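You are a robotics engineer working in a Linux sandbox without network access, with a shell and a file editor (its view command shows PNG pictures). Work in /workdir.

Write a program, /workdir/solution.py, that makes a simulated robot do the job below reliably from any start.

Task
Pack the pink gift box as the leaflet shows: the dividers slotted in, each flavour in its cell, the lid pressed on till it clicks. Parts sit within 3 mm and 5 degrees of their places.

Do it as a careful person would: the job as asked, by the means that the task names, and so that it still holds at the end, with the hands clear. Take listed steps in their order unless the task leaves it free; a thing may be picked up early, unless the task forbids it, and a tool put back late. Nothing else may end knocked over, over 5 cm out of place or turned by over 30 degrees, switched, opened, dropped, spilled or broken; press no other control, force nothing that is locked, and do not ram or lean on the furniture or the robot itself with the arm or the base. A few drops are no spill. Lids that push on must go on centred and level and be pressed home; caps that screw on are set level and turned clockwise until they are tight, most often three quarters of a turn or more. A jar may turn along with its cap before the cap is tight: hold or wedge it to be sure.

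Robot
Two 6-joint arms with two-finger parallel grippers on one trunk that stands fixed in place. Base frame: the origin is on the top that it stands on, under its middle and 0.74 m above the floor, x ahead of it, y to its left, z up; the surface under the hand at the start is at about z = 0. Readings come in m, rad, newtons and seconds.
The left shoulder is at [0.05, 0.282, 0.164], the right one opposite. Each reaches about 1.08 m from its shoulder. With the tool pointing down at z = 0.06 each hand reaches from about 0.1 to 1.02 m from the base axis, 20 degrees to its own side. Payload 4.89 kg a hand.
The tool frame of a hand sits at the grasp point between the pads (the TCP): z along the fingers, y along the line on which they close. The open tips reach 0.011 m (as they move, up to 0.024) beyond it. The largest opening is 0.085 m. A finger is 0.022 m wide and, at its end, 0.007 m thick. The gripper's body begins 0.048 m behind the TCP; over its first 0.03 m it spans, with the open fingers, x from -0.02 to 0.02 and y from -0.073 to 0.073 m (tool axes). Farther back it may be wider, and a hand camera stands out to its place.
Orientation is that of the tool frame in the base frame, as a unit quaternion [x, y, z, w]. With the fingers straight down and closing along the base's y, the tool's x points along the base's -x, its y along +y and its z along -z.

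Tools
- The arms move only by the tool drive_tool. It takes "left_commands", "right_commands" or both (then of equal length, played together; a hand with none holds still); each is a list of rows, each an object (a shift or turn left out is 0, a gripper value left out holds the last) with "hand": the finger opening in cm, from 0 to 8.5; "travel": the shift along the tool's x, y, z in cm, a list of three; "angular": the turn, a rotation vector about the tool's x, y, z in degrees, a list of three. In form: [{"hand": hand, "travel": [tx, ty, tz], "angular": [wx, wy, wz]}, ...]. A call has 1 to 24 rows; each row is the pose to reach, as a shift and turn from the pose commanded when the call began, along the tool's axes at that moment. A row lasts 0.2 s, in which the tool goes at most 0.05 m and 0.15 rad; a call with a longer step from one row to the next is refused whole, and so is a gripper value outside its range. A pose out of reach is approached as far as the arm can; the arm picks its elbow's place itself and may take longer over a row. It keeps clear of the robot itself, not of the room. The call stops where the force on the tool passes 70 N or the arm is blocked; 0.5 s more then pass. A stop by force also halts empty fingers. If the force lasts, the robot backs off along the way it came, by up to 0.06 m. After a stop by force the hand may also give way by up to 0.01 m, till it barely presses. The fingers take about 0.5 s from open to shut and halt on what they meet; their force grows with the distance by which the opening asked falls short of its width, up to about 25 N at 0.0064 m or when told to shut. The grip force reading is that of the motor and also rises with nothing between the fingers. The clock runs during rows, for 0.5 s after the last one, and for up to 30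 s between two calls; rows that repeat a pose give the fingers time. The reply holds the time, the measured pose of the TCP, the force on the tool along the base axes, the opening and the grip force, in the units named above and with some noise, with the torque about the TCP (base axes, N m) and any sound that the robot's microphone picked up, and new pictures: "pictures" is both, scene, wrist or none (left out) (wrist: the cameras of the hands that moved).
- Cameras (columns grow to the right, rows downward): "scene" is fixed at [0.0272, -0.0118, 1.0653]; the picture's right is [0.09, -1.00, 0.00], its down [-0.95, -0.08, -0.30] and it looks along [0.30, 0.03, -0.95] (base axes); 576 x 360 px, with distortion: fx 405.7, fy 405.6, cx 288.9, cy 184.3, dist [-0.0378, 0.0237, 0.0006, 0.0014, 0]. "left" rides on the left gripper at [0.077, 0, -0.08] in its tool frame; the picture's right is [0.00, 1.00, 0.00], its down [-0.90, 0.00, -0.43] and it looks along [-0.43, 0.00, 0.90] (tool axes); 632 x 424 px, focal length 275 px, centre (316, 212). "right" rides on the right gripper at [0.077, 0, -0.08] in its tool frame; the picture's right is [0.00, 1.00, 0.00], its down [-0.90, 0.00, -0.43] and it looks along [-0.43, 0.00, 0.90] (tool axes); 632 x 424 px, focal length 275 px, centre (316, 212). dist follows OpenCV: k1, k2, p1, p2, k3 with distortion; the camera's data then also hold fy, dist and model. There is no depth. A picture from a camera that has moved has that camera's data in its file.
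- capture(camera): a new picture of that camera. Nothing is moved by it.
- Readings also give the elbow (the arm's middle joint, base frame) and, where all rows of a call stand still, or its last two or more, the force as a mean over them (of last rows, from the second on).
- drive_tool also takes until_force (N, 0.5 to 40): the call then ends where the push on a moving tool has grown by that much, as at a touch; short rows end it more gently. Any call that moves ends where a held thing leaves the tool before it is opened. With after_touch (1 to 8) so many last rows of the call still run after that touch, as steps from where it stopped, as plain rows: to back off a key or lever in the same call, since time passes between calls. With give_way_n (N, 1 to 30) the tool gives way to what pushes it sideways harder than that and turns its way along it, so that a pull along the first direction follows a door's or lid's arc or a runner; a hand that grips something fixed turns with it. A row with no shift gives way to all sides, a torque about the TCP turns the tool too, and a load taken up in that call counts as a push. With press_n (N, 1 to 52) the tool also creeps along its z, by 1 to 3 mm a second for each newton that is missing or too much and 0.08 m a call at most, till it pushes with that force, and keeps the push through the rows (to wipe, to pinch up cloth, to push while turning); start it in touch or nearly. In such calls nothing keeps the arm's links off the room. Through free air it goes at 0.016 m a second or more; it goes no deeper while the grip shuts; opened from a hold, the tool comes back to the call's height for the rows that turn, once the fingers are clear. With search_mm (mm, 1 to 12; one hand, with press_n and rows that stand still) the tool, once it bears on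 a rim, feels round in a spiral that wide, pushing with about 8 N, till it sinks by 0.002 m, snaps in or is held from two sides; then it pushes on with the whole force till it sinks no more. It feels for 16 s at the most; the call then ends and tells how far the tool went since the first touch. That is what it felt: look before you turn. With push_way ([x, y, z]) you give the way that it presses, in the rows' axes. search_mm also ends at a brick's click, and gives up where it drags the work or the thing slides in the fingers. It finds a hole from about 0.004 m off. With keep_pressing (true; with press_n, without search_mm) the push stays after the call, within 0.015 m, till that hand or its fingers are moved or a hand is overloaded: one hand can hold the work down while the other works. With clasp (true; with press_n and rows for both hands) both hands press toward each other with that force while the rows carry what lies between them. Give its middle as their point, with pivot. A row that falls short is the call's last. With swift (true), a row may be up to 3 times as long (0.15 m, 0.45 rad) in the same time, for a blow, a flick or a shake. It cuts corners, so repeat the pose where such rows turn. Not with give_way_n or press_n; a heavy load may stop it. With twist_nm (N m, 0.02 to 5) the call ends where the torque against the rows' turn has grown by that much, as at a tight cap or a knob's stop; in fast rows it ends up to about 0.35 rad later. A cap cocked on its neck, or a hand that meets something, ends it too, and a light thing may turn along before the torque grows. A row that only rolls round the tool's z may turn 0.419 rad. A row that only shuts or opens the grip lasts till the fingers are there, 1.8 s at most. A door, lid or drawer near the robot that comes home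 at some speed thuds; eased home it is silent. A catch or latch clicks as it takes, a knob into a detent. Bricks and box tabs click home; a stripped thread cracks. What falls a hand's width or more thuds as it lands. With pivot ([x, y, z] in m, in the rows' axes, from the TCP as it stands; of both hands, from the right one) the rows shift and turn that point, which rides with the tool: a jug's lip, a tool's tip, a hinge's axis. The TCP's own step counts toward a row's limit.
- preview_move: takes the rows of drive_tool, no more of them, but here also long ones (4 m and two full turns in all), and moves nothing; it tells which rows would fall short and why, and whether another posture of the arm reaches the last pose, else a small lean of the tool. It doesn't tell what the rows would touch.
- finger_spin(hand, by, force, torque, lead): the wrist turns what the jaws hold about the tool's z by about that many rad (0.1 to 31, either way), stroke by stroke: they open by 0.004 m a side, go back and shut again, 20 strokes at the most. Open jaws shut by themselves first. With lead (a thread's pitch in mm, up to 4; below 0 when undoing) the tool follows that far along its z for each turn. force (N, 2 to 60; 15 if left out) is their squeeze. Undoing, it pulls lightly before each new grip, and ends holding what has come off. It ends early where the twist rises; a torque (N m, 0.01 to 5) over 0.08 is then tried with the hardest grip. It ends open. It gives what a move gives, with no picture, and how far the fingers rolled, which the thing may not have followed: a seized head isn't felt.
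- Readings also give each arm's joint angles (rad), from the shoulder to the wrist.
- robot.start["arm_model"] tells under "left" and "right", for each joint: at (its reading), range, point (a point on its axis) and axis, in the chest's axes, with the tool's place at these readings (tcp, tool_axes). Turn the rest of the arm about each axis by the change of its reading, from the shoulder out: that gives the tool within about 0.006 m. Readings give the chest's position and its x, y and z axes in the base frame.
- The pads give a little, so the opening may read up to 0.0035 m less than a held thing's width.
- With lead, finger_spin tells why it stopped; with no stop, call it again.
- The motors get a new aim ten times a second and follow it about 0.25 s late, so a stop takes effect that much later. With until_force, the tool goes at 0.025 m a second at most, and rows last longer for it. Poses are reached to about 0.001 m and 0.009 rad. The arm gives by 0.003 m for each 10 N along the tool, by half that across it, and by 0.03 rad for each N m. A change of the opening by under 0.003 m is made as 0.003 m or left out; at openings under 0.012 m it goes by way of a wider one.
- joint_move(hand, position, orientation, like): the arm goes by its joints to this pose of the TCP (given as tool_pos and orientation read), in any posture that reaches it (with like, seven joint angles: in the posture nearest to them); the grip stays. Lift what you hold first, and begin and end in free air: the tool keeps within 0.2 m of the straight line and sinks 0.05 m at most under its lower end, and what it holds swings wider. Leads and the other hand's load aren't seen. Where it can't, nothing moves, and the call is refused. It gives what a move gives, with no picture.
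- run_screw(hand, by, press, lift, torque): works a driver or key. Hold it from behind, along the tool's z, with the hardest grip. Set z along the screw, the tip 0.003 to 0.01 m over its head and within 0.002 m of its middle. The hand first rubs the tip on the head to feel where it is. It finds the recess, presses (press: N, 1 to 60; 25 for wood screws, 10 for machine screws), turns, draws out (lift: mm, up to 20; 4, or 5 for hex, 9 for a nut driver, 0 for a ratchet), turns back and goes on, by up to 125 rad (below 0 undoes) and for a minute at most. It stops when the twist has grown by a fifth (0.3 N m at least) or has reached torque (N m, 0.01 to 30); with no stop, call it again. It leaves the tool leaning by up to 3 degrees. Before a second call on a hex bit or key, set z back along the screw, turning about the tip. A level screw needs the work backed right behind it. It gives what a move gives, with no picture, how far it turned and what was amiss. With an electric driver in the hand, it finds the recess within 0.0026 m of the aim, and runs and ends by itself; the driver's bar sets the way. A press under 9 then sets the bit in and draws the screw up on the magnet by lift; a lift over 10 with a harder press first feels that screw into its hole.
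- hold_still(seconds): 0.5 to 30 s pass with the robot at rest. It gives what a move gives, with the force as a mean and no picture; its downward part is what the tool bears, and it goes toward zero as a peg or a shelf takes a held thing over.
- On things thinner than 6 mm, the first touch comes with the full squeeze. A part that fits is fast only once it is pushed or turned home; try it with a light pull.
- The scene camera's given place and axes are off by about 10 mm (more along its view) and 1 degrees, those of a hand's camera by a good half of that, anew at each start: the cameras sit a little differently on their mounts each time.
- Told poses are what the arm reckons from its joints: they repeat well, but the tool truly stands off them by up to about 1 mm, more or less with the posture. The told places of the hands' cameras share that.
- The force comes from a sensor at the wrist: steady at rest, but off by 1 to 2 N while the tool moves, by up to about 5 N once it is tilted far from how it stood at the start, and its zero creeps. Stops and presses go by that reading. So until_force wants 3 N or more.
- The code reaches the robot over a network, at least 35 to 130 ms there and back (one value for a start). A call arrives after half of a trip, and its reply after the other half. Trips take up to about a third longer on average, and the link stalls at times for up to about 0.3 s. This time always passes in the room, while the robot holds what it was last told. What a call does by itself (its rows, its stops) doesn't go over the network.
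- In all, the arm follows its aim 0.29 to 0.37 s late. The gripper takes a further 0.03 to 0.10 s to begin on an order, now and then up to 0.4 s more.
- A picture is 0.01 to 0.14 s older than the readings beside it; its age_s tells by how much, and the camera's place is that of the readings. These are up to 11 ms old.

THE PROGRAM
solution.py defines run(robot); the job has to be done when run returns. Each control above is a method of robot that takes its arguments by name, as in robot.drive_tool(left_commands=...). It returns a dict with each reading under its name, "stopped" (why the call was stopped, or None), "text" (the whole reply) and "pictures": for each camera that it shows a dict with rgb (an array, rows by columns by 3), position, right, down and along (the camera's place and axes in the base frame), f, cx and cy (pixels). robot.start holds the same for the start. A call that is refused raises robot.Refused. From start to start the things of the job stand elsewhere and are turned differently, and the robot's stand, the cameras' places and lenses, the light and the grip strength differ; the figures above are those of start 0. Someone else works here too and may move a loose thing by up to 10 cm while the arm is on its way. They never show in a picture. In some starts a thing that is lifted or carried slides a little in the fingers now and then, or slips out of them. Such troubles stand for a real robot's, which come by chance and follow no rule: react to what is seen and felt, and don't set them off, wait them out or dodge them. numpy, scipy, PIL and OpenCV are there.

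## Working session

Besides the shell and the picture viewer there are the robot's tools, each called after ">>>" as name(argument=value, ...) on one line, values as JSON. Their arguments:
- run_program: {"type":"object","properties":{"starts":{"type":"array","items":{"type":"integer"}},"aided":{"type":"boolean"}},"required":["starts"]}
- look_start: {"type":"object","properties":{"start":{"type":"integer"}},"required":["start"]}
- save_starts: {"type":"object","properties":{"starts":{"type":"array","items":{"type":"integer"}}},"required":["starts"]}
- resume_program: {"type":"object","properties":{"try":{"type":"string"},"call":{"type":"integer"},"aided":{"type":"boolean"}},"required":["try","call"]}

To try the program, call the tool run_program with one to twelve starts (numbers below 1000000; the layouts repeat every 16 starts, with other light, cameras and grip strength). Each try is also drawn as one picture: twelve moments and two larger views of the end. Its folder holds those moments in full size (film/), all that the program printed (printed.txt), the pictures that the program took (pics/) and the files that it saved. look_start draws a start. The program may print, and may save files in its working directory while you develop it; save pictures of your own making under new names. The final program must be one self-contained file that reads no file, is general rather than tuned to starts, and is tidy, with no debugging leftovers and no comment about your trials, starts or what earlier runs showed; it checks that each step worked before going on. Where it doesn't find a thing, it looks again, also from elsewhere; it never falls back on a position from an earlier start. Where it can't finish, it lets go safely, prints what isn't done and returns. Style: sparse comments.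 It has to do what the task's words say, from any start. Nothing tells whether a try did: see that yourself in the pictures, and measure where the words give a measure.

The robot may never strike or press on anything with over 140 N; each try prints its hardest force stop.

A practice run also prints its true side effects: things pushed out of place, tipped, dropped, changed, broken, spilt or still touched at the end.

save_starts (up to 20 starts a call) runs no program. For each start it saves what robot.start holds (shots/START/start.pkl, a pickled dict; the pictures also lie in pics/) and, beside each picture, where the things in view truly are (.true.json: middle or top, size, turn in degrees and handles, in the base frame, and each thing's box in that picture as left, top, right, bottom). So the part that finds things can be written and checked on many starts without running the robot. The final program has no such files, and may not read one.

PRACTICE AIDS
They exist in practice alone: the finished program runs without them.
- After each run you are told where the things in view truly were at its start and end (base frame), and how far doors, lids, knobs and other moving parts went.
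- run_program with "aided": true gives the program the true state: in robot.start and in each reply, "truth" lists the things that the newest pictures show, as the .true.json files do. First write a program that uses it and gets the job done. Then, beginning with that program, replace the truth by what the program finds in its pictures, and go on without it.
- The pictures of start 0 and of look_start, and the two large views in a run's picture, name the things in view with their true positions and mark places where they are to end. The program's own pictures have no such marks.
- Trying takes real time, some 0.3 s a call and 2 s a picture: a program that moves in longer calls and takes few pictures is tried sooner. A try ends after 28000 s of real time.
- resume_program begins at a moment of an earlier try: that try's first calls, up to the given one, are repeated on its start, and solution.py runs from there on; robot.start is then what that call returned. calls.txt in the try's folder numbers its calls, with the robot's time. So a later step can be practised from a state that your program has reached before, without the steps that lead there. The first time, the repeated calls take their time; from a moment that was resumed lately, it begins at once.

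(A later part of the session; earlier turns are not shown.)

```bash
cd /workdir; cat src/e_job.py
```

```text
# ---------------------------------------------------------------- grips

# How deep the fingers take a part from above, and how far from its middle they may.
TOP_GRIPS = {"teal": (0.023, (0, 0.036)), "white": (0.023, (0.021, 0.04)), "lid": (0.019, (0,)),
             **dict.fromkeys(FLAVOURS, (0.0155, (0,)))}
Grip = collections.namedtuple("Grip", "cost tool width")


def top_grips(kind):
    """Ways to hold a part by its faces, fit for setting it in; the tool is given in the part's frame."""
    depth, offsets = TOP_GRIPS[kind]
    width = SHAPES[kind].size[1]
    for offset, lean in itertools.product(offsets, (0, 0.2, -0.2, 0.4, -0.4)):
        tips = pointing_down((-offset, 0, SHAPES[kind].top - depth + 0.011 * abs(lean)), 0, lean)
        yield Grip(0.03 * abs(lean) + 0.02 * (offset != offsets[0]), tips @ shift(z=-finger_reach(width)), width)


def edge_grips(kind):
    """Ways to hold a part that lies on a face."""
    _, thick, width = BULK[kind]
    offsets = () if kind == "lid" else (0,) if kind in FLAVOURS else (0.039, -0.039, 0.01, -0.01, 0)
    for offset, flip, lean in itertools.product(offsets, (0, np.pi), (0, 0.2, -0.2)):
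        tips = shift(offset, max(0.0022 - thick / 2, -0.007) + 0.011 * abs(lean), width / 2) @ turn(X, -np.pi / 2)
        tool = tips @ pointing_down((0, 0, 0), flip, lean) @ shift(z=-finger_reach(width))
        yield Grip(0.1 + 0.05 * abs(lean) + 0.01 * (abs(offset) < 0.02), tool, width)


def squeeze(kind, width):
    """The opening to ask for; a cracker gets about half the full force."""
    return width - 0.0039 if kind in FLAVOURS else 0.0


def let_go(kind, width):
    return width + (0.0068 if kind in FLAVOURS else 0.013)


def is_from_top(hold):
    return abs(hold[2, 1]) < 0.5


def centred(kind, hold):
    """The hold as the closing fingers leave it: square and midway between them."""
    middle, across = SHAPES[kind].middle, hold[:3, np.abs(hold[1, :3]).argmax()]
    square = Rotation.align_vectors([Y * np.sign(across[1])], [across])[0].as_matrix()
    return pose(apply(hold, middle) * (1, 0, 1), square @ hold[:3, :3]) @ shift(*-middle)


def solids(kind, frame):
    length, width, height = BULK[kind]
    if kind == "box":
        return ([block(frame @ shift(side * 0.0768, 0, 0.023), (0.0053, 0.0615, 0.023)) for side in (-1, 1)]
                + [block(frame @ shift(0, side * 0.056, 0.023), (0.082, 0.0055, 0.023)) for side in (-1, 1)])
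    body = [block(frame @ shift(z=height / 2), (length / 2, width / 2, height / 2))]
    return body + [block(frame @ shift(z=0.051), (0.03, 0.006, 0.012))] * (kind == "lid")


def load_spheres(kind, hold):
    radius = min(BULK[kind][1] / 2, 0.02)
    spans = [np.linspace(radius, size - radius, int(np.ceil(size / 0.022))) for size in BULK[kind]]
    points = apply(hold, np.array(list(itertools.product(*spans))) - np.multiply(BULK[kind], (0.5, 0.5, 0)))
    return np.c_[points, np.full(len(points), radius)]


# ---------------------------------------------------------------- the job

TABLE = block(shift(0.3, 0, -0.5), (2, 2, 0.5))
# Room left for whatever stands on the table: low things in the work area, tall ones to its sides.
CLUTTER = [block(shift(0.3, 0, -0.5), (2, 2, 0.572))] + [block(shift(0.6, side), (0.4, 0.42, 0.3)) for side in (-1, 1)]
WORK_MIDDLE, WORK_RADIUS = np.array([0.3, 0.0]), 0.58
NEAR_PARK, FAR_PARK = 0.9, 2.65
HOVER, CARRY = 0.08, 0.095
ON_TABLE = 0.02, 0.02, 0, 0, 0, 0.1
SIDEWAYS, LENGTHWAYS = ((0, 0.05), (0, -0.05)), ((0.05, 0), (-0.05, 0))
# Small shifts (x, y, yaw) to try when a part stands on the edge of its slot.
FEELERS = np.multiply(sorted(itertools.product((0, 1, -1, 2, -2), (0, 1, -1, 2, -2), (0, 1, -1)),
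                             key=lambda step: np.square(step) @ (1, 1.1, 2.5))[1:21], (0.0012, 0.0007, 0.007))


def camera_at(arm, position, yaw, lean=0.3):
    tool = pointing_down((0, 0, 0), yaw, lean)
    return shift(*(position - apply(tool, arm.mount[:3, 3]))) @ tool


def wall(x):
    return block(shift(x + 1), (1, 2, 2))


def backed(tool, length=HOVER):
    return tool @ shift(z=-length)


class Job:
    def __init__(self, robot):
        self.arms = [Arm(robot, "right"), Arm(robot, "left")]
        self.behind = [block(shift(0.7, 0, 0.14), (0.26, 0.6, 0.14)), wall(0.63)]
        self.box = None
        self.loose = {kind: [] for kind in TOP_GRIPS}
        self.packed = {}
        self.kind = self.held = self.unseen = None
        self.upset, self.missed, self.barred = False, [], []
        self.overview, self.bare = [], None
        self.surveys = self.searches = 0

    # ---- moving

    def other(self, arm):
        return self.arms[arm is self.arms[0]]

    def carry_height(self):
        """A divider rides higher, as an end of it may swing down."""
        return CARRY + 0.04 * bool(self.held and self.held[0] in DIVIDERS)

    def things(self):
        known = [(kind, frame) for kind, found in self.loose.items() for sure, frame in found if sure > 0.5]
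        known += [(kind, self.box @ place) for kind, place in self.packed.values()] + [("box", self.box)]
        return [solid for kind, frame in known for solid in solids(kind, frame)]

    def try_go(self, arm, goal):
        other = self.other(arm)
        obstacles = MAST + self.behind + CLUTTER + other.as_obstacles()
        if len(other.load):
            obstacles += solids(self.held[0], other.aim @ self.held[1])
        for path in itertools.islice(arm.routes(goal, obstacles), 6):
            if arm.reaches(path[np.linspace(0, len(path) - 1, min(24, len(path))).astype(int)]):
                arrived = arm.follow(path, rest=1)
                if arm.reply["stopped"]:
                    raise Trouble("the hand was stopped on its way")
                return arrived
        return False

    def go(self, arm, goal):
        if not self.try_go(arm, goal):
            raise Trouble("there was no clear way for the arm")

    def work_with(self, arm, heading=NEAR_PARK):
        """Parks the other arm."""
        other, self.arm = self.other(arm), arm
        if not other.is_parked(heading) and not self.try_go(other, other.parked(heading)):
            self.go(arm, arm.parked(NEAR_PARK))
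            self.go(other, other.parked(heading))

    def rise(self, arm):
        """Lifts the hand and its load over the things on the table."""
        spheres = np.vstack([hand_spheres(arm.grip), arm.load])
        lack = self.carry_height() - (apply(arm.aim, spheres[:, :3])[:, 2] - spheres[:, 3]).min()
        if lack > 0.005:
            start = arm.aim
            first = backed(start, min(lack, 0.025))
            arm.move([first], pace=0.25)
            arm.move([shift(z=lack + start[2, 3] - first[2, 3]) @ first], rest=1)

    def room_at(self, arm, tool, opening, obstacles):
        """The empty hand's clearance on its way in to a pose; the fingers may come near the things themselves."""
        if arm.clearance([tool], self.things() + [TABLE], opening, NO_LOAD)[0] < 0:
            return -1.0
        return min(0.025, arm.clearance([tool, backed(tool)], MAST + self.behind + obstacles, opening, NO_LOAD).min())

    # ---- looking

    def view(self, arm):
        picture = arm.look()
        picture.block_out(arm.upper_links() + self.other(arm).upper_links())
        return picture

    def views(self, arm, tools):
        pictures = [self.view(arm) for tool in tools if self.try_go(arm, tool)]
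        if not pictures:
            raise Trouble("the camera could not be brought over the table")
        return pictures

    def side_view(self, arm, steps=SIDEWAYS + LENGTHWAYS):
        """A picture from a little to one side, for depth."""
        start = arm.aim
        for step in steps:
            if self.try_go(arm, start @ shift(*step)):
                return [arm.look()]
        return []

    def views_around(self, point):
        tools = []
        for yaw, side in ((-1.2, -1), (0, 0), (1.2, 1)):
            position = max(point[0] - 0.04, 0.22), point[1] - 0.06 * side, 0.36 if point[0] < 0.35 else 0.44
            tools.append(camera_at(self.arm, position, yaw, 0.0 if self.held else 0.3))
        return self.views(self.arm, tools)

    def survey(self, arm):
        """Pictures of the whole table, from other places each time."""
        spots = [(0.4, 0.3, 0), (0.32, 0.17, -2.2), (0.3, -0.08, -1.57), (0.36, -0.05, 0)]
        jitter = np.random.default_rng(self.surveys).uniform(-1, 1, (len(spots), 3)) * (0.05, 0.08, 0.6) * (self.surveys > 1)
        self.surveys += 1
        return self.views(arm, [camera_at(arm, (x, arm.sign * y, 0.44), arm.sign * yaw) for x, y, yaw in spots + jitter])

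    def guess_box(self, arm, survey):
        """The likeliest place of the box for a camera whose mount is not yet known; it sets the arm's lens to suit."""
        shape, guesses = SHAPES["box"], [(0.0, None, np.eye(4))]
        plan = plan_view(survey, evidence_for("pink"), 0.04, WORK_MIDDLE, WORK_RADIUS)
        starts = [upright((x, y, 0), yaw) for x, y, yaw in bars(plan, WORK_MIDDLE, *shape.size[:2], 5)]
        for start in starts + [self.box] * (self.box is not None):
            arm.lens = np.eye(4)
            box, quality = fit(shape, start, survey, ON_TABLE, (20, 12, 8, 4, 3), calibrate=True)
            if quality > 0.75 and sum(picture.shows(box[:3, 3] + corner) for picture in survey for corner in shape.corners) > 8:
                guesses.append((quality, box, arm.lens))
        _, box, arm.lens = max(guesses, key=lambda guess: guess[0])
        return box

    def see_leaflet(self, pictures):
        """Keeps the arms off the leaflet and the wall behind it; print that is not seen may lie to either side."""
        foot = find_leaflet(pictures)
        if foot is not None:
            ends = print_ends(foot, pictures)
            middle, half = ends.mean() - PRINT_OFFSET, (LEAFLET_WIDTH + PRINT_WIDTH - np.ptp(ends)) / 2 + 0.012
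            self.behind = [block(foot @ shift(middle, 0.05, 0.155), (half, 0.055, 0.16)), wall(foot[0, 3] + 0.19)]
            print("leaflet", apply(foot, middle * X) * 1000, round(half, 3), find_leaflet.last)  #DBG

    def calibrate(self, arm):
        """Finds the box and the leaflet, and from several views of the box how the arm's camera really sits."""
        shape = SHAPES["box"]
        arm.lens, arm.calibrated = np.eye(4), False
        survey = self.survey(arm)
        box = self.guess_box(arm, survey)
        if box is None:
            raise Trouble("the box was not found")
        self.see_leaflet(self.overview + survey)
        close = []
        turns = [pointing_down((*box[:2, 3], height), yaw_of(box) + quarter * np.pi / 2)
                 for quarter, height in enumerate((0.13, 0.17, 0.13, 0.17))]
        for tool in sorted(turns, key=lambda tool: arm.posture(tool[None])[1][0]):
            aside = unit(np.r_[WORK_MIDDLE - box[:2, 3], 0])
            if any(self.try_go(arm, shift(*(aside + Z) * step) @ tool) for step in (0, 0.03, 0.06)):
                close.append(arm.look())
        box = fit(shape, box, survey + close, ON_TABLE, (16, 8, 4), calibrate=True)[0]
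        arm.calibrated = True
        box = fit(shape, box, survey + close, ON_TABLE, (4, 3, 2), calibrate=True)[0]
        qualities = [fit(shape, box, [picture], [1e-6] * 6, (3,))[1] for picture in close]
        print("calibrated", arm.side, arm.lens[:3, 3] * 1000, np.degrees(rotvec(arm.lens)), np.array(qualities))  #DBG
        if len(close) < 2 or min(qualities) < 0.55 or np.mean(qualities) < 0.8:
            arm.calibrated = False
            raise Trouble("the views of the box do not agree")
        self.box = self.facing(box)
        self.overview += survey

    def facing(self, frame):
        """Keeps the same end of the box in front, for it looks alike both ways round."""
        last = -Y if self.box is None else self.box[:3, 0]
        return frame if frame[:3, 0] @ last > 0 else frame @ turn(Z, np.pi)

    def take_stock(self):
        for arm in self.arms:
            arm.follow([shift(z=max(0, 0.4 - arm.aim[2, 3])) @ arm.aim])
        for attempt, arm in itertools.product(range(5), self.arms[::-1]):
            try:
                if not arm.calibrated:
                    self.work_with(arm, FAR_PARK if attempt % 2 else NEAR_PARK)
                    self.calibrate(arm)
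            except Trouble as trouble:
                print(f"{arm.side} camera: {trouble}")
        if not all(arm.calibrated for arm in self.arms):
            raise Trouble("the box was not found")
        self.see_leaflet(self.overview)
        self.note(self.overview)
        bare = plan_view(self.overview, lambda picture: picture.colour("white"), 0.0, WORK_MIDDLE, WORK_RADIUS) > 0.4
        self.bare = (ndimage.distance_transform_edt(bare) - ndimage.distance_transform_edt(~bare)).astype(np.float32) * CELL

    def bare_room(self, points):
        """How far the bare table reaches around the points; below zero where it is taken."""
        return sample(self.bare, (points[:, :2] - WORK_MIDDLE + WORK_RADIUS) / CELL).min()

    def wanted(self, kind):
        return sum(name == kind and step not in self.packed for step, (name, _) in enumerate(STEPS))

    def find_fallen(self, kind, pictures, middle, radius):
        cells = [self.box @ place for step, (name, place) in enumerate(STEPS) if name in FLAVOURS and step not in self.packed]
        cells = [cell for cell in cells if kind in FLAVOURS and norm(cell[:2, 3] - middle[:2]) < radius]
        return find_tumbled(kind, pictures, middle, radius) + find_caught(kind, cells, pictures)

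    def note(self, pictures, middle=WORK_MIDDLE, radius=WORK_RADIUS):
        """Replaces what is known of the loose parts that the pictures cover within the radius."""
        for kind in filter(self.wanted, self.loose):
            found = find(kind, pictures, middle, radius)
            if kind in DIVIDERS or kind == self.kind != "lid":
                found += find(kind, pictures, middle, radius, lying=True)
            if kind == self.kind:
                found += self.find_fallen(kind, pictures, middle, radius)
            unseen = [(sure, frame) for sure, frame in self.loose[kind] if norm(frame[:2, 3] - middle[:2]) > radius
                      or sum(picture.shows(middle_of(kind, frame)) for picture in pictures) < 2]
            self.keep(kind, found + unseen)

    def keep(self, kind, found):
        """Lists the likeliest of these as the loose parts of this kind, with one that is in the box's way first."""
        found = distinct(kind, [(sure, frame) for sure, frame in found if sure > 0.25 and self.may_be_loose(kind, frame)])
        found = [(sure if rank < self.wanted(kind) else min(sure, 0.5), frame) for rank, (sure, frame) in enumerate(found)]
        self.loose[kind] = sorted(found, key=lambda item: not (item[0] > 0.4 and self.is_over_box(kind, item[1])))
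        print("noted", kind, [(round(sure, 2), frame[:3, 3].round(3).tolist(), "lying" * is_lying(frame)) for sure, frame in self.loose[kind]])  #DBG
< truncated lines 295-522 >
...ing), apply(hold, shape.top * Z)[2]
                moves += [shift(z=tips) @ turn(X, roll) @ shift(z=-0.003 - top) for roll in (0.2, -0.2, 0.4, -0.4)]
            wide = matched(moves, 0.025 * may_swing)
            if sure < 0.55 or wide[0] > sure + 0.17:
                sure, frame = wide
        if sure < 0.35:
            raise Trouble("it does not sit in the fingers as it should")
        self.hold(kind, inverse(picture.tool) @ frame)

    def meetings(self, place):
        """Ways for the other hand to take the held part from above, as (giver's tool, part's frame, grip), the best first."""
        giver, taker = self.arm, self.other(self.arm)
        kind, hold = self.held
        grips = [(same, grip) for same in symmetries(kind) for grip in top_grips(kind)]
        costs = [grip.cost + 0.05 * (not self.ways_in(taker, FAR_PARK, kind, inverse(grip.tool), place)) for _, grip in grips]
        found = []
        for x, y, yaw, quarter in itertools.product((0.28, 0.34, 0.4), (-0.14, 0, 0.14), (-0.6, 0, 0.6), range(4)):
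            tool = upright((x, y, 0.17), yaw) @ turn(X, np.pi - giver.sign * 0.8) @ turn(Z, quarter * np.pi / 2)
            frames = [tool @ hold @ same for same, _ in grips]
            tools = np.array([frame @ grip.tool for frame, (_, grip) in zip(frames, grips)])
            around = MAST + self.behind + CLUTTER
            room = np.minimum(taker.clearance(tools, around, 0.04), taker.clearance(tools @ shift(z=-HOVER), around, 0.04))
            room = np.where(tools[:, 2, 2] < -0.5, np.minimum(room, giver.clearance([tool, backed(tool)], around).min()), -1)
            if room.max() > 0.01:
                between = taker.clearance(tools, giver.as_obstacles(tool), 0.04)
                over_box = 0.02 * (norm(tool[:2, 3] - self.box[:2, 3]) < 0.13)
                found += [(costs[i] + over_box - min(room[i], 0.03) - min(between[i], 0.01), tool, frames[i], grips[i][1])
                          for i in np.flatnonzero((room > 0.01) & (between > 0.001))]
        return [item[1:] for item in sorted(found, key=lambda item: item[0])]

    def hand_over(self, place):
        """Passes a part that was picked up by its edges to the other hand."""
        giver, taker = self.arm, self.other(self.arm)
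        kind = self.held[0]
        if kind not in FLAVOURS:
            self.see_held(giver.look())
        for tool, frame, grip in self.meetings(place)[:10]:
            taker.set_grip(grip.width + 0.02)
            if self.try_go(giver, tool) and self.try_go(taker, backed(frame @ grip.tool)) and taker.reaches([frame @ grip.tool]):
                break
            self.work_with(giver)
        else:
            raise Trouble("the hands found no place to meet")
        frame = giver.tool @ inverse(tool) @ frame
        fingers = [apply(giver.tool, solid) for solid in gripper_corners(giver.opening)]
        starts = [shift(*giver.tool[:3, 2] * slid) @ frame for slid in (0, 0.005, 0.01)]
        pictures = [taker.look()] + self.side_view(taker)
        sure, seen = best_match(SHAPES[kind], starts, pictures, (0.003, 0.004, 0.003, 0.03, 0.02, 0.03), lambda _: fingers)
        print("handover", tool[:3, 3], grip.cost, round(sure, 2), (inverse(frame) @ seen)[:3, 3] * 1000, np.degrees(rotvec(inverse(frame) @ seen)))  #DBG
        if sure < 0.25:
            raise Trouble("the other hand does not see it where it should be")
        self.take(taker, kind, seen, grip)
        giver.load = NO_LOAD
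        giver.set_grip(min(giver.opening + 0.016, 0.085))
        giver.move([backed(giver.aim)], pace=0.3)
        taker.move([backed(taker.aim, 0.03)], pace=0.5)
        self.work_with(taker)

    # ---- setting down

    def free_spots(self, kind):
        """Places on the bare table with room for the part, the roomiest first."""
        obstacles, spots = self.things() + self.behind + MAST, []
        length, width = BULK[kind][:2]
        outline = np.array(list(itertools.product(np.linspace(-length, length, 7) / 2, np.linspace(-width, width, 5) / 2, [0.01])))
        for x, y, yaw in itertools.product(np.arange(0.16, 0.5, 0.02), np.arange(-0.4, 0.41, 0.02), np.arange(4) * np.pi / 4):
            points = apply(upright((x, y, 0), yaw), outline)
            if self.bare_room(points) > 0.005:
                least = min(self.bare_room(points), *(distance(points, obstacle).min() for obstacle in obstacles))
                spots.append((min(least, 0.04) - 0.04 * norm((x, y) - WORK_MIDDLE), upright((x, y, 0), yaw)))
        return [spot for _, spot in ranked(spots)]

    def set_down(self):
        """Puts the held part on a free spot of the table."""
        arm, (kind, hold) = self.arm, self.held
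        _, thick, height = BULK[kind]
        rest = np.eye(4) if is_from_top(hold) else shift(0, height / 2, thick / 2) @ turn(X, np.pi / 2)
        parked, taken = self.other(arm).as_obstacles()[:8], []
        for spot, flip in itertools.product(self.free_spots(kind)[:200], (0, np.pi)):
            frame = spot @ turn(Z, flip) @ rest
            tool = frame @ inverse(hold)
            if any(gap(spot, other)[0] < 0.06 for other in taken) or self.room_at(arm, shift(z=0.003) @ tool, arm.opening + 0.015, parked) < 0.01:
                continue
            if self.try_go(arm, shift(z=self.carry_height()) @ tool):
                if arm.follow([shift(z=0.03) @ tool], pace=0.1, until_force=4):
                    arm.follow([shift(z=-0.004) @ tool], pace=0.025, until_force=3)
                if arm.tool[2, 3] - tool[2, 3] < 0.007 + 0.004 * len(taken):
                    self.loose[kind].insert(0, (1.0, frame))
                    return self.release()
                self.rise(arm)
                taken.append(spot)
        raise Trouble("there was no room to put it down")

    def release(self):
        arm, kind = self.arm, self.held[0]
        self.held, arm.load = None, NO_LOAD
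        arm.set_grip(min(let_go(kind, arm.opening), 0.085))
        arm.move([backed(arm.aim, 0.025)], pace=0.25)
        arm.move([shift(z=HOVER - 0.025) @ arm.aim], rest=1)

    def free_hands(self):
        """After a mishap: puts down what is held, and notes the point to look round, the box or where the part fell."""
        if self.held and not len(self.arm.load):
            self.unseen, self.held = (self.arm.tool @ self.held[1])[:3, 3], None
        for arm in self.arms:
            self.rise(arm)
        self.work_with(self.arm, FAR_PARK if self.other(self.arm).is_parked(FAR_PARK) else NEAR_PARK)
        if self.held:
            self.set_down()
            self.unseen = self.box[:3, 3]

    # ---- setting in

    def hover(self, place):
        """Carries the held part high over its place; returns the place, turned the way that suits the arm."""
        arm, hold, height = self.arm, self.held[1], self.carry_height()

        def effort(way):
            rolls = arm.posture(np.array([arm.aim, self.over(way[1], height)]))[1]
            return 0.001 * abs(rolls[1] - rolls[0]) - way[0]

        for heading in (NEAR_PARK, FAR_PARK)[self.other(arm).is_parked(FAR_PARK):]:
            for _, turned in sorted(self.ways_in(arm, heading, *self.held, place), key=effort):
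                self.work_with(arm, heading)
                seated = self.box @ turned @ inverse(hold)
                if self.try_go(arm, self.over(turned, height)) and arm.reaches([shift(z=-0.004) @ seated]):
                    return turned
                self.barred.append((arm, heading, seated))
        raise Trouble("it cannot be set in with this grip")

    def over(self, place, height):
        return self.box @ shift(z=height - place[2, 3]) @ place @ inverse(self.held[1])

    def bring(self, place):
        """Brings the held part to just over its place, as two looks confirm; returns the part's seat."""
        arm = self.arm
        low, least = (0.078, 0.6) if self.held[0] == "lid" else (RIM + 0.014, 0.75)
        for _ in range(5):
            turned = self.hover(place)
            for height in (self.carry_height(), low):
                aimed = self.over(turned, height)
                if height == low and not arm.follow([self.over(turned, 0.085), aimed], pace=0.1, rest=2, until_force=4):
                    raise Trouble("something is in the way")
                picture, box = arm.look(), self.box
                self.see_held(picture)
                if not self.see_box([picture], least):
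                    self.rise(arm)
                    self.seek_box()
                    least = 0.5
                    break
                if height == low and gap(box, self.box)[0] > 0.004:
                    raise Trouble("something in its way has moved the box")
                if norm((aimed - self.over(turned, height))[:2, 3]) > 0.004 or gap(aimed, self.over(turned, height))[1] > 0.06:
                    self.rise(arm)
                    break
            else:
                return self.box @ turned
        raise Trouble("the box or the part keeps moving")

    def feel_in(self, seat):
        """Lowers the part, feeling for the slot where it catches; True once it is far enough in to settle by itself."""
        arm, (kind, hold) = self.arm, self.held
        free, taps, lowest = arm.force[2], 6 if kind in FLAVOURS else 28, np.inf
        goal, feelers = seat, []
        height = min((arm.tool @ hold)[2, 3], RIM + 0.014) - seat[2, 3]
        while height > -0.006:
            height -= 0.006
            arm.aim = blend(arm.aim, arm.tool, 0.6)
            arrived = arm.follow([shift(z=height) @ goal @ inverse(hold)], pace=0.025, rest=2, until_force=3)
            left = (arm.tool @ hold)[2, 3] - seat[2, 3]
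            off = inverse(seat) @ arm.tool @ hold  #DBG
            if arrived and arm.force[2] - free < 2:
                continue
            print("   in %.1f" % (1000 * height), off[:3, 3] * 1000, np.degrees(rotvec(off)), arm.force, arrived)  #DBG
            if left < 0.008:
                break
            guided = kind in DIVIDERS and left < 0.027
            if left < lowest - 0.002:
                lowest, feelers = left, [goal @ upright((x, y, 0), yaw) for x, y, yaw in FEELERS[:2 if guided else 20]]
            if not taps or not feelers:
                return guided
            goal, height, taps = feelers.pop(0), max(left, lowest) + 0.001, taps - 1
            arm.move([shift(z=height - left) @ arm.aim, shift(z=height) @ goal @ inverse(hold)], pace=0.025, rest=1)
        return True

    def press_home(self):
        """Presses the lid down in small steps till it clicks, and a little more."""
        arm, free, enough = self.arm, self.arm.force[2], 58
        arm.heard = ""
        for _ in range(30):
            arm.follow([shift(z=-0.0015) @ arm.aim], rest=2)
            print("   lid", arm.tool[:3, 3] * 1000, arm.force, arm.heard)  #DBG
            clicked, push = "snap" in arm.heard or "click" in arm.heard, arm.force[2] - free
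            if clicked:
                enough = min(enough, push + 6)
            if push > enough:
                break
        arm.move([shift(z=0.0005) @ arm.tool], pace=0.1, rest=2)
        return clicked

    def set_in(self, place):
        for _ in range(3):
            if self.feel_in(self.bring(place)) and (self.held[0] != "lid" or self.press_home()):
                return self.release()
            self.rise(self.arm)
            self.seek_box()
        raise Trouble("it does not go in")

    def check_seat(self, kind, place, within):
        """Looks whether the part is in its place; one that sits amiss is listed as loose."""
        pictures = [self.arm.look()]
        for steps in (SIDEWAYS + LENGTHWAYS, LENGTHWAYS + SIDEWAYS):
            pictures += self.side_view(self.arm, steps)
            self.see_box(pictures)
            seat = self.box @ place
            sure, frame = match_seated(kind, seat, pictures)
            off = middle_of(kind, frame) - middle_of(kind, seat)
            print("seated", kind, round(sure, 2), (middle_of(kind, inverse(seat) @ frame) - SHAPES[kind].middle) * 1000, np.degrees(rotvec(inverse(seat) @ frame)))  #DBG
            if sure > 0.45 and norm(off) < within and off[2] < 0.003 and gap(seat, frame)[1] < 0.08:
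                return
        if sure > 0.45:
            self.loose[kind].insert(0, (1.0, frame))
        else:
            self.look_over(self.box[:3, 3])
        raise Trouble("it does not sit in its place")

    def fell_home(self, kind, place):
        """Whether the part seems to have dropped into its place; a hand is then brought over it to check."""
        seat, found = self.box @ place, self.loose[kind]
        if kind == "lid" or not found or norm(middle_of(kind, found[0][1]) - middle_of(kind, seat)) > 0.008:
            return False
        if self.approach(kind, seat, place)[1] is None:
            return False
        del found[0]
        return True

    def pack(self, step):
        self.kind, place = kind, place = STEPS[step]
        self.searches, self.missed = 0, []
        for attempt in range(12):
            try:
                self.upset = attempt > 0
                if self.upset:
                    self.free_hands()
                point, self.unseen = self.unseen, None
                if point is not None:
                    self.look_over(point)
                if point is not None and self.fell_home(kind, place):
                    self.check_seat(kind, place, 0.002)
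                else:
                    self.fetch(kind, place)
                    if not is_from_top(self.held[1]):
                        self.hand_over(place)
                    self.set_in(place)
                    self.check_seat(kind, place, 0.01 if kind == "lid" else 0.003)
                self.packed[step] = kind, place
                return
            except Trouble as trouble:
                print(f"{kind}: {trouble}")
        raise Trouble(f"the {kind} part could not be packed")

    def pack_all(self):
        for step in range(len(STEPS)):
            print("==", STEPS[step][0])  #DBG
            self.pack(step)

    def stand_back(self):
        """Puts down what is still held and parks both arms."""
        try:
            if self.held:
                self.free_hands()
        except Trouble:
            if self.held and len(self.arm.load):
                self.arm.follow([shift(z=-self.arm.aim[2, 3]) @ self.arm.aim], pace=0.05, until_force=4)
                self.release()
        for arm in self.arms:
            self.rise(arm)
        self.work_with(self.arm)
        self.go(self.arm, self.arm.parked(NEAR_PARK))


def run(robot):
    job = Job(robot)
    try:
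        job.take_stock()
        job.pack_all()
    except Trouble as trouble:
        left = [kind for step, (kind, _) in enumerate(STEPS) if step not in job.packed]
        print(f"Stopped, as {trouble}. Not packed: {', '.join(left)}.")
    try:
        job.stand_back()
    except Trouble as trouble:
        print(f"The arms are not parked: {trouble}.")
```

```bash
cd /workdir; sed -n 295,523p src/e_job.py
```

```text
    def is_over_box(self, kind, frame, margin=0.018):
        return (np.abs(apply(inverse(self.box), middle_of(kind, frame))) < np.divide(BULK["box"], 2) + margin)[:2].all()

    def may_be_loose(self, kind, frame):
        middle = middle_of(kind, frame)
        if frame[0, 3] < -0.04 or any(distance(middle, obstacle) < 0.012 for obstacle in self.behind + MAST):
            return False
        others = [solids(name, other)[0] for name, found in self.loose.items() for sure, other in found if name != kind and sure > 0.7]
        if self.upset and kind == self.kind and any(distance(middle, solid) < 0.002 for solid in others):
            return False
        misses = sum(norm((middle - point)[:2]) < 0.045 for point, _ in self.missed)
        if kind == self.kind and misses > 2 + self.searches and not self.is_over_box(kind, frame):
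            return False
        lifted = middle[2] - SHAPES[kind].middle[2]
        if kind == "lid" and self.is_over_box(kind, frame) and lifted < 0.025:
            return False
        return not any(name == kind and overlap(kind, frame, self.box @ place) and lifted < 0.015
                       for name, place in self.packed.values())

    def covers(self, picture, box):
        """The corners of what hides the box."""
        parts = [(kind, box @ place) for kind, place in self.packed.values() if kind in FLAVOURS]
        if self.held:
            parts.append((self.held[0], picture.tool @ self.held[1]))
        return [apply(frame, SHAPES[kind].corners) for kind, frame in parts]

    def box_shape(self):
        return SHAPES["box under lid" if self.kind == "lid" else "box"]

    def match_box(self, box, pictures):
        """How sure it is that the box is near this frame, and the fitted frame; a far shift has to fit clearly better."""
        near, far = (fit(self.box_shape(), box, pictures, (0.01, 0.01, 0, 0, 0, 0.1), reaches,
                         lambda picture: self.covers(picture, box)) for reaches in ((3, 3, 2), (8, 5, 3, 2)))
        margin = 0.16 if self.kind == "lid" else 0.08
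        frame, quality = near if gap(near[0], far[0])[0] > 0.002 and near[1] > far[1] - margin else far
        return quality, frame

    def see_box(self, pictures, least=0.5):
        """Updates the box's place; False if it is not where it was."""
        sure, box = self.match_box(self.box, pictures)
        print("box", round(sure, 2), (box - self.box)[:2, 3] * 1000, np.degrees(yaw_of(inverse(self.box) @ box)).round(2))  #DBG
        if sure > least:
            self.box = box
        return sure > least

    def seek_box(self):
        for attempt in range(4):
            pictures = self.survey(self.arm) if attempt else self.views_around(self.box[:3, 3])
            plan = plan_view(pictures, evidence_for(self.box_shape().stuff[0]), 0.04, WORK_MIDDLE, WORK_RADIUS)
            starts = [upright((x, y, 0), yaw) for x, y, yaw in bars(plan, WORK_MIDDLE, *BULK["box"][:2], 5, rim_score)]
            found = [self.match_box(self.facing(start), pictures) for start in starts if self.may_be_loose("box", start)]
            sure, box = max(found, key=lambda item: item[0], default=(0, None))
            print("sought box", sure, box is not None and box[:2, 3])  #DBG
            if sure > 0.6:
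                self.box = box
                return
        raise Trouble("the box was not found")

    def look_over(self, point):
        """Looks round a point, and brings the box and the loose parts there up to date."""
        self.arm.set_grip(0.085)
        pictures = self.views_around(point)
        if norm(point[:2] - self.box[:2, 3]) < 0.1 and not self.see_box(pictures):
            self.seek_box()
        self.note(pictures, point[:2], 0.2)

    # ---- picking

    def is_barred(self, arm, heading, tool):
        """Whether the robot has turned down a pose like this one."""
        return any(which is arm and heading <= parked and np.all(np.less(gap(tool, other), (0.012, 0.1)))
                   for which, parked, other in self.barred)

    def ways_in(self, arm, heading, kind, hold, place):
        """The turns of the place that the arm can set the part into, as (clearance, place)."""
        parked = self.other(arm).as_obstacles(self.other(arm).parked(heading))[:8]
        opening, ways = let_go(kind, SHAPES[kind].size[1]), []
        for turned in (place, place @ turn(Z, np.pi)):
            tool = self.box @ turned @ inverse(hold)
            if not self.is_barred(arm, heading, tool):
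                ways.append((self.room_at(arm, tool, opening, parked), turned))
        return [way for way in ways if way[0] > 0]

    def plans(self, kind, frame, place):
        """Ways to pick the part, as (arm, the other's heading, the part's frame, grip, opening), the best first."""
        plans = []
        for arm, heading in itertools.product(self.arms, (NEAR_PARK, FAR_PARK)):
            other = self.other(arm)
            parked = other.as_obstacles(other.parked(heading))[:8]
            change = 0.004 * (arm is not self.arm) + 0.002 * (not other.is_parked(heading))
            for same, grip in itertools.product(symmetries(kind), [*top_grips(kind), *edge_grips(kind)]):
                tool, hold = frame @ same @ grip.tool, inverse(grip.tool)
                if tool[2, 2] > -0.65:
                    continue
                ways = self.ways_in(arm, heading, kind, hold, place) if is_from_top(hold) else [(0.025, place)]
                at_box = max((room for room, _ in ways), default=-0.05)
                lifted = arm.clearance([shift(z=CARRY) @ tool], MAST + parked, grip.width, load_spheres(kind, hold))[0]
                for spare in (0.022, 0.008):
                    opening = grip.width + spare
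                    room = min(self.room_at(arm, tool, opening, parked), lifted)
                    risk = 0.05 * sum(norm(tool[:3, 3] - point) < 0.015 and opening > wide - 0.001 for point, wide in self.missed)
                    tips = apply(tool, corners((-0.011, -opening / 2 - 0.007, 0.022), (0.011, opening / 2 + 0.007, 0.022)))
                    if tips[:, 2].min() < 0.026 and not is_from_top(hold):
                        risk += 5 * np.clip(0.005 - self.bare_room(tips), 0, 0.02)
                    if room > 0:
                        cost = grip.cost + change + risk + 0.03 * tool[2, 2] - min(room, at_box) - 0.5 * spare
                        plans.append((cost, arm, heading, frame @ same, grip, opening))
        return [plan[1:] for plan in sorted(plans, key=lambda plan: plan[0])]

    def approach(self, kind, frame, place):
        """Brings a hand over the part; returns the part's frame as that hand takes it, and the grip."""
        plans = (plan for plan in self.plans(kind, frame, place) if not self.is_barred(*plan[:2], plan[2] @ plan[3].tool))
        for arm, heading, frame, grip, opening in itertools.islice(plans, 24):
            self.work_with(arm, heading)
            arm.set_grip(opening)
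            if self.try_go(arm, backed(frame @ grip.tool)) and arm.reaches([frame @ grip.tool, shift(z=0.05) @ backed(frame @ grip.tool, 0.025)]):
                print("plan", kind, arm.side, heading, round(grip.cost, 3), round(opening, 4), frame[:3, 3] * 1000)  #DBG
                return frame, grip
            self.barred.append((arm, heading, frame @ grip.tool))
        print("no plan", kind, frame[:3, 3])  #DBG
        return None, None

    def search(self):
        if self.searches == 6:
            raise Trouble("it was not found within reach")
        self.work_with(self.other(self.arm) if self.searches % 2 else self.arm)
        self.arm.set_grip(0.085)
        self.note(self.survey(self.arm))
        self.searches += 1

    def look_closely(self, kind, frame):
        """Matches the part under the hand; returns how sure that is, and its frame."""
        pictures, along = [self.arm.look()], (0, 0.007, -0.007, 0.014, -0.014)
        askew = is_askew(frame) or bool(self.missed)
        seen, fitted = match_loose(kind, frame, pictures, along, askew)
        if seen > 0.3 or self.upset:
            pictures += self.side_view(self.arm)
            seen, fitted = match_loose(kind, fitted, pictures, along[:3], askew)
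        if self.upset or 0.3 < seen < 0.6:
            middle, toppled = middle_of(kind, frame), 0.045 * (kind in DIVIDERS)
            rivals = [(sure, other) for sure, other in self.find_fallen(kind, pictures, middle, 0.12) if overlap(kind, frame, other)
                      or norm((middle_of(kind, other) - middle)[:2]) < toppled and self.may_be_loose(kind, other)]
            seen, fitted = ranked([(seen, fitted)] + rivals)[0]
        if kind in FLAVOURS and is_lying(fitted) and len(pictures) == 2:
            seen, fitted = ranked(match_face(match_face(start, pictures)[1], pictures) for start in (frame, fitted) if is_lying(start))[0]
        if self.is_over_box(kind, fitted, -0.01):
            fitted = resting(SHAPES[kind], fitted, FLOOR)
        return seen, min((fitted @ same for same in symmetries(kind)), key=lambda turned: gap(frame, turned)[1])

    def fetch(self, kind, place):
        looked = []
        for _ in range(14):
            while not self.loose[kind]:
                self.search()
            sure, known = self.loose[kind].pop(0)
            frame, grip = self.approach(kind, known, place)
            if grip is None:
                continue
            seen, fitted = self.look_closely(kind, frame)
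            print("close", round(seen, 2), (inverse(frame) @ fitted)[:3, 3] * 1000, np.degrees(rotvec(inverse(frame) @ fitted)), fitted[:3, 3] * 1000)  #DBG
            if seen < 0.4 or not self.may_be_loose(kind, fitted):
                if sure > 0.5 and all(gap(frame, other)[0] > 0.12 for other in looked):
                    looked.append(frame)
                    self.look_over(frame[:3, 3])
                continue
            self.loose[kind].insert(0, (1.0, fitted))
            if np.all(np.less(gap(frame, fitted), (0.007, 0.15))):
                self.take(self.arm, kind, fitted, grip)
                self.loose[kind].pop(0)
                return self.lift_out(place) if self.is_over_box(kind, fitted, -0.01) else self.rise(self.arm)
        raise Trouble("it could not be picked up")

    def lift_out(self, place):
        """Lifts the held part out of the box; one that is wedged, so that the box comes along, is pushed in instead."""
        arm, hold = self.arm, self.held[1]
        self.rise(arm)
        stayed = fit(self.box_shape(), self.box, [arm.look()], ON_TABLE, (20, 12, 8, 4, 3),
                     lambda picture: self.covers(picture, self.box))[1]
        print("stayed", round(stayed, 2))  #DBG
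        if stayed < 0.55 and is_from_top(hold):
            seats = [self.box @ place @ turn(Z, flip) for flip in (0, np.pi)]
            self.feel_in(min(seats, key=lambda seat: gap(seat, arm.tool @ hold)[1]))
            self.release()
            self.unseen = self.box[:3, 3]
            raise Trouble("the box came up with it")

    def take(self, arm, kind, frame, grip):
        tool, opening = frame @ grip.tool, arm.grip
        arm.move([backed(tool, 0.06), backed(tool, 0.035)], rest=2)
        free, arm.aim = arm.force, blend(arm.aim, arm.tool, 0.6)
        if arm.follow([tool], pace=0.05, rest=2, until_force=5) and norm(arm.force - free) < 3:
            arm.set_grip(squeeze(kind, grip.width))
            print("gripped", arm.opening, arm.reply[arm.side + "_finger_force"], arm.force)  #DBG
            if abs(arm.opening - grip.width) < 0.003 and arm.reply[arm.side + "_finger_force"] > 4:
                self.arm = arm
                return self.hold(kind, centred(kind, inverse(arm.tool) @ frame))
            arm.set_grip(opening)
        print("missed", arm.force - free, (inverse(tool) @ arm.tool)[:3, 3] * 1000)  #DBG
        self.missed.append((tool[:3, 3], opening))
        arm.move([backed(arm.aim, 0.04)], pace=0.25)
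        raise Trouble("the fingers did not get it")

    def hold(self, kind, frame):
        self.held = kind, frame
        self.arm.load = load_spheres(kind, frame)

    def see_held(self, picture):
        """Measures how far the part has slid or turned between the fingers."""
        kind, hold = self.held
        shape, along = SHAPES[kind].in_hand(), (0, 0.007, -0.007)
        may_swing = kind in DIVIDERS and is_from_top(hold)

        def matched(moves, sway):
            slack = (0.001, 0.001, 0.004, sway, 0.006 + sway, 0.01) if is_from_top(hold) else (0.002, 0.004, 0.001, 0.01, 0.01, 0.03)
            sure, frame = best_match(shape, [picture.tool @ move @ hold for move in moves], [picture], slack)
            pitched = sagged(shape, frame, picture) if may_swing and sure > 0.35 else frame
            sure, frame = (sure, frame) if pitched is frame else match(shape, pitched, [picture], slack)
            change = inverse(picture.tool @ hold) @ frame  #DBG
            print("held", round(sure, 2), change[:3, 3] * 1000, np.degrees(rotvec(change)))  #DBG
            return sure, frame

        sure, frame = matched([shift(x, 0, z) for x in along[:1 if kind in FLAVOURS else 3] for z in (0, 0.007)], 0)
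        if sure < (0.85 if may_swing else 0.55):
            pivots, depths = np.array([0, 1, -1, 2, -2, 3, -3, 4, -4]) * 0.16, np.arange(4 if may_swing else 2) * 0.007
            moves = [shift(x, 0, z) @ turn(Y, pivot) for pivot in pivots for x in along for z in depths]
            if may_swing:
                tips, top = finger_reach(picture.opening), apply(hold, shape.top * Z)[2]
                moves += [shift(z=tips) @ turn(X, roll) @ shift(z=-0.003 - top) for roll in (0.2, -0.2, 0.4, -0.4)]
```

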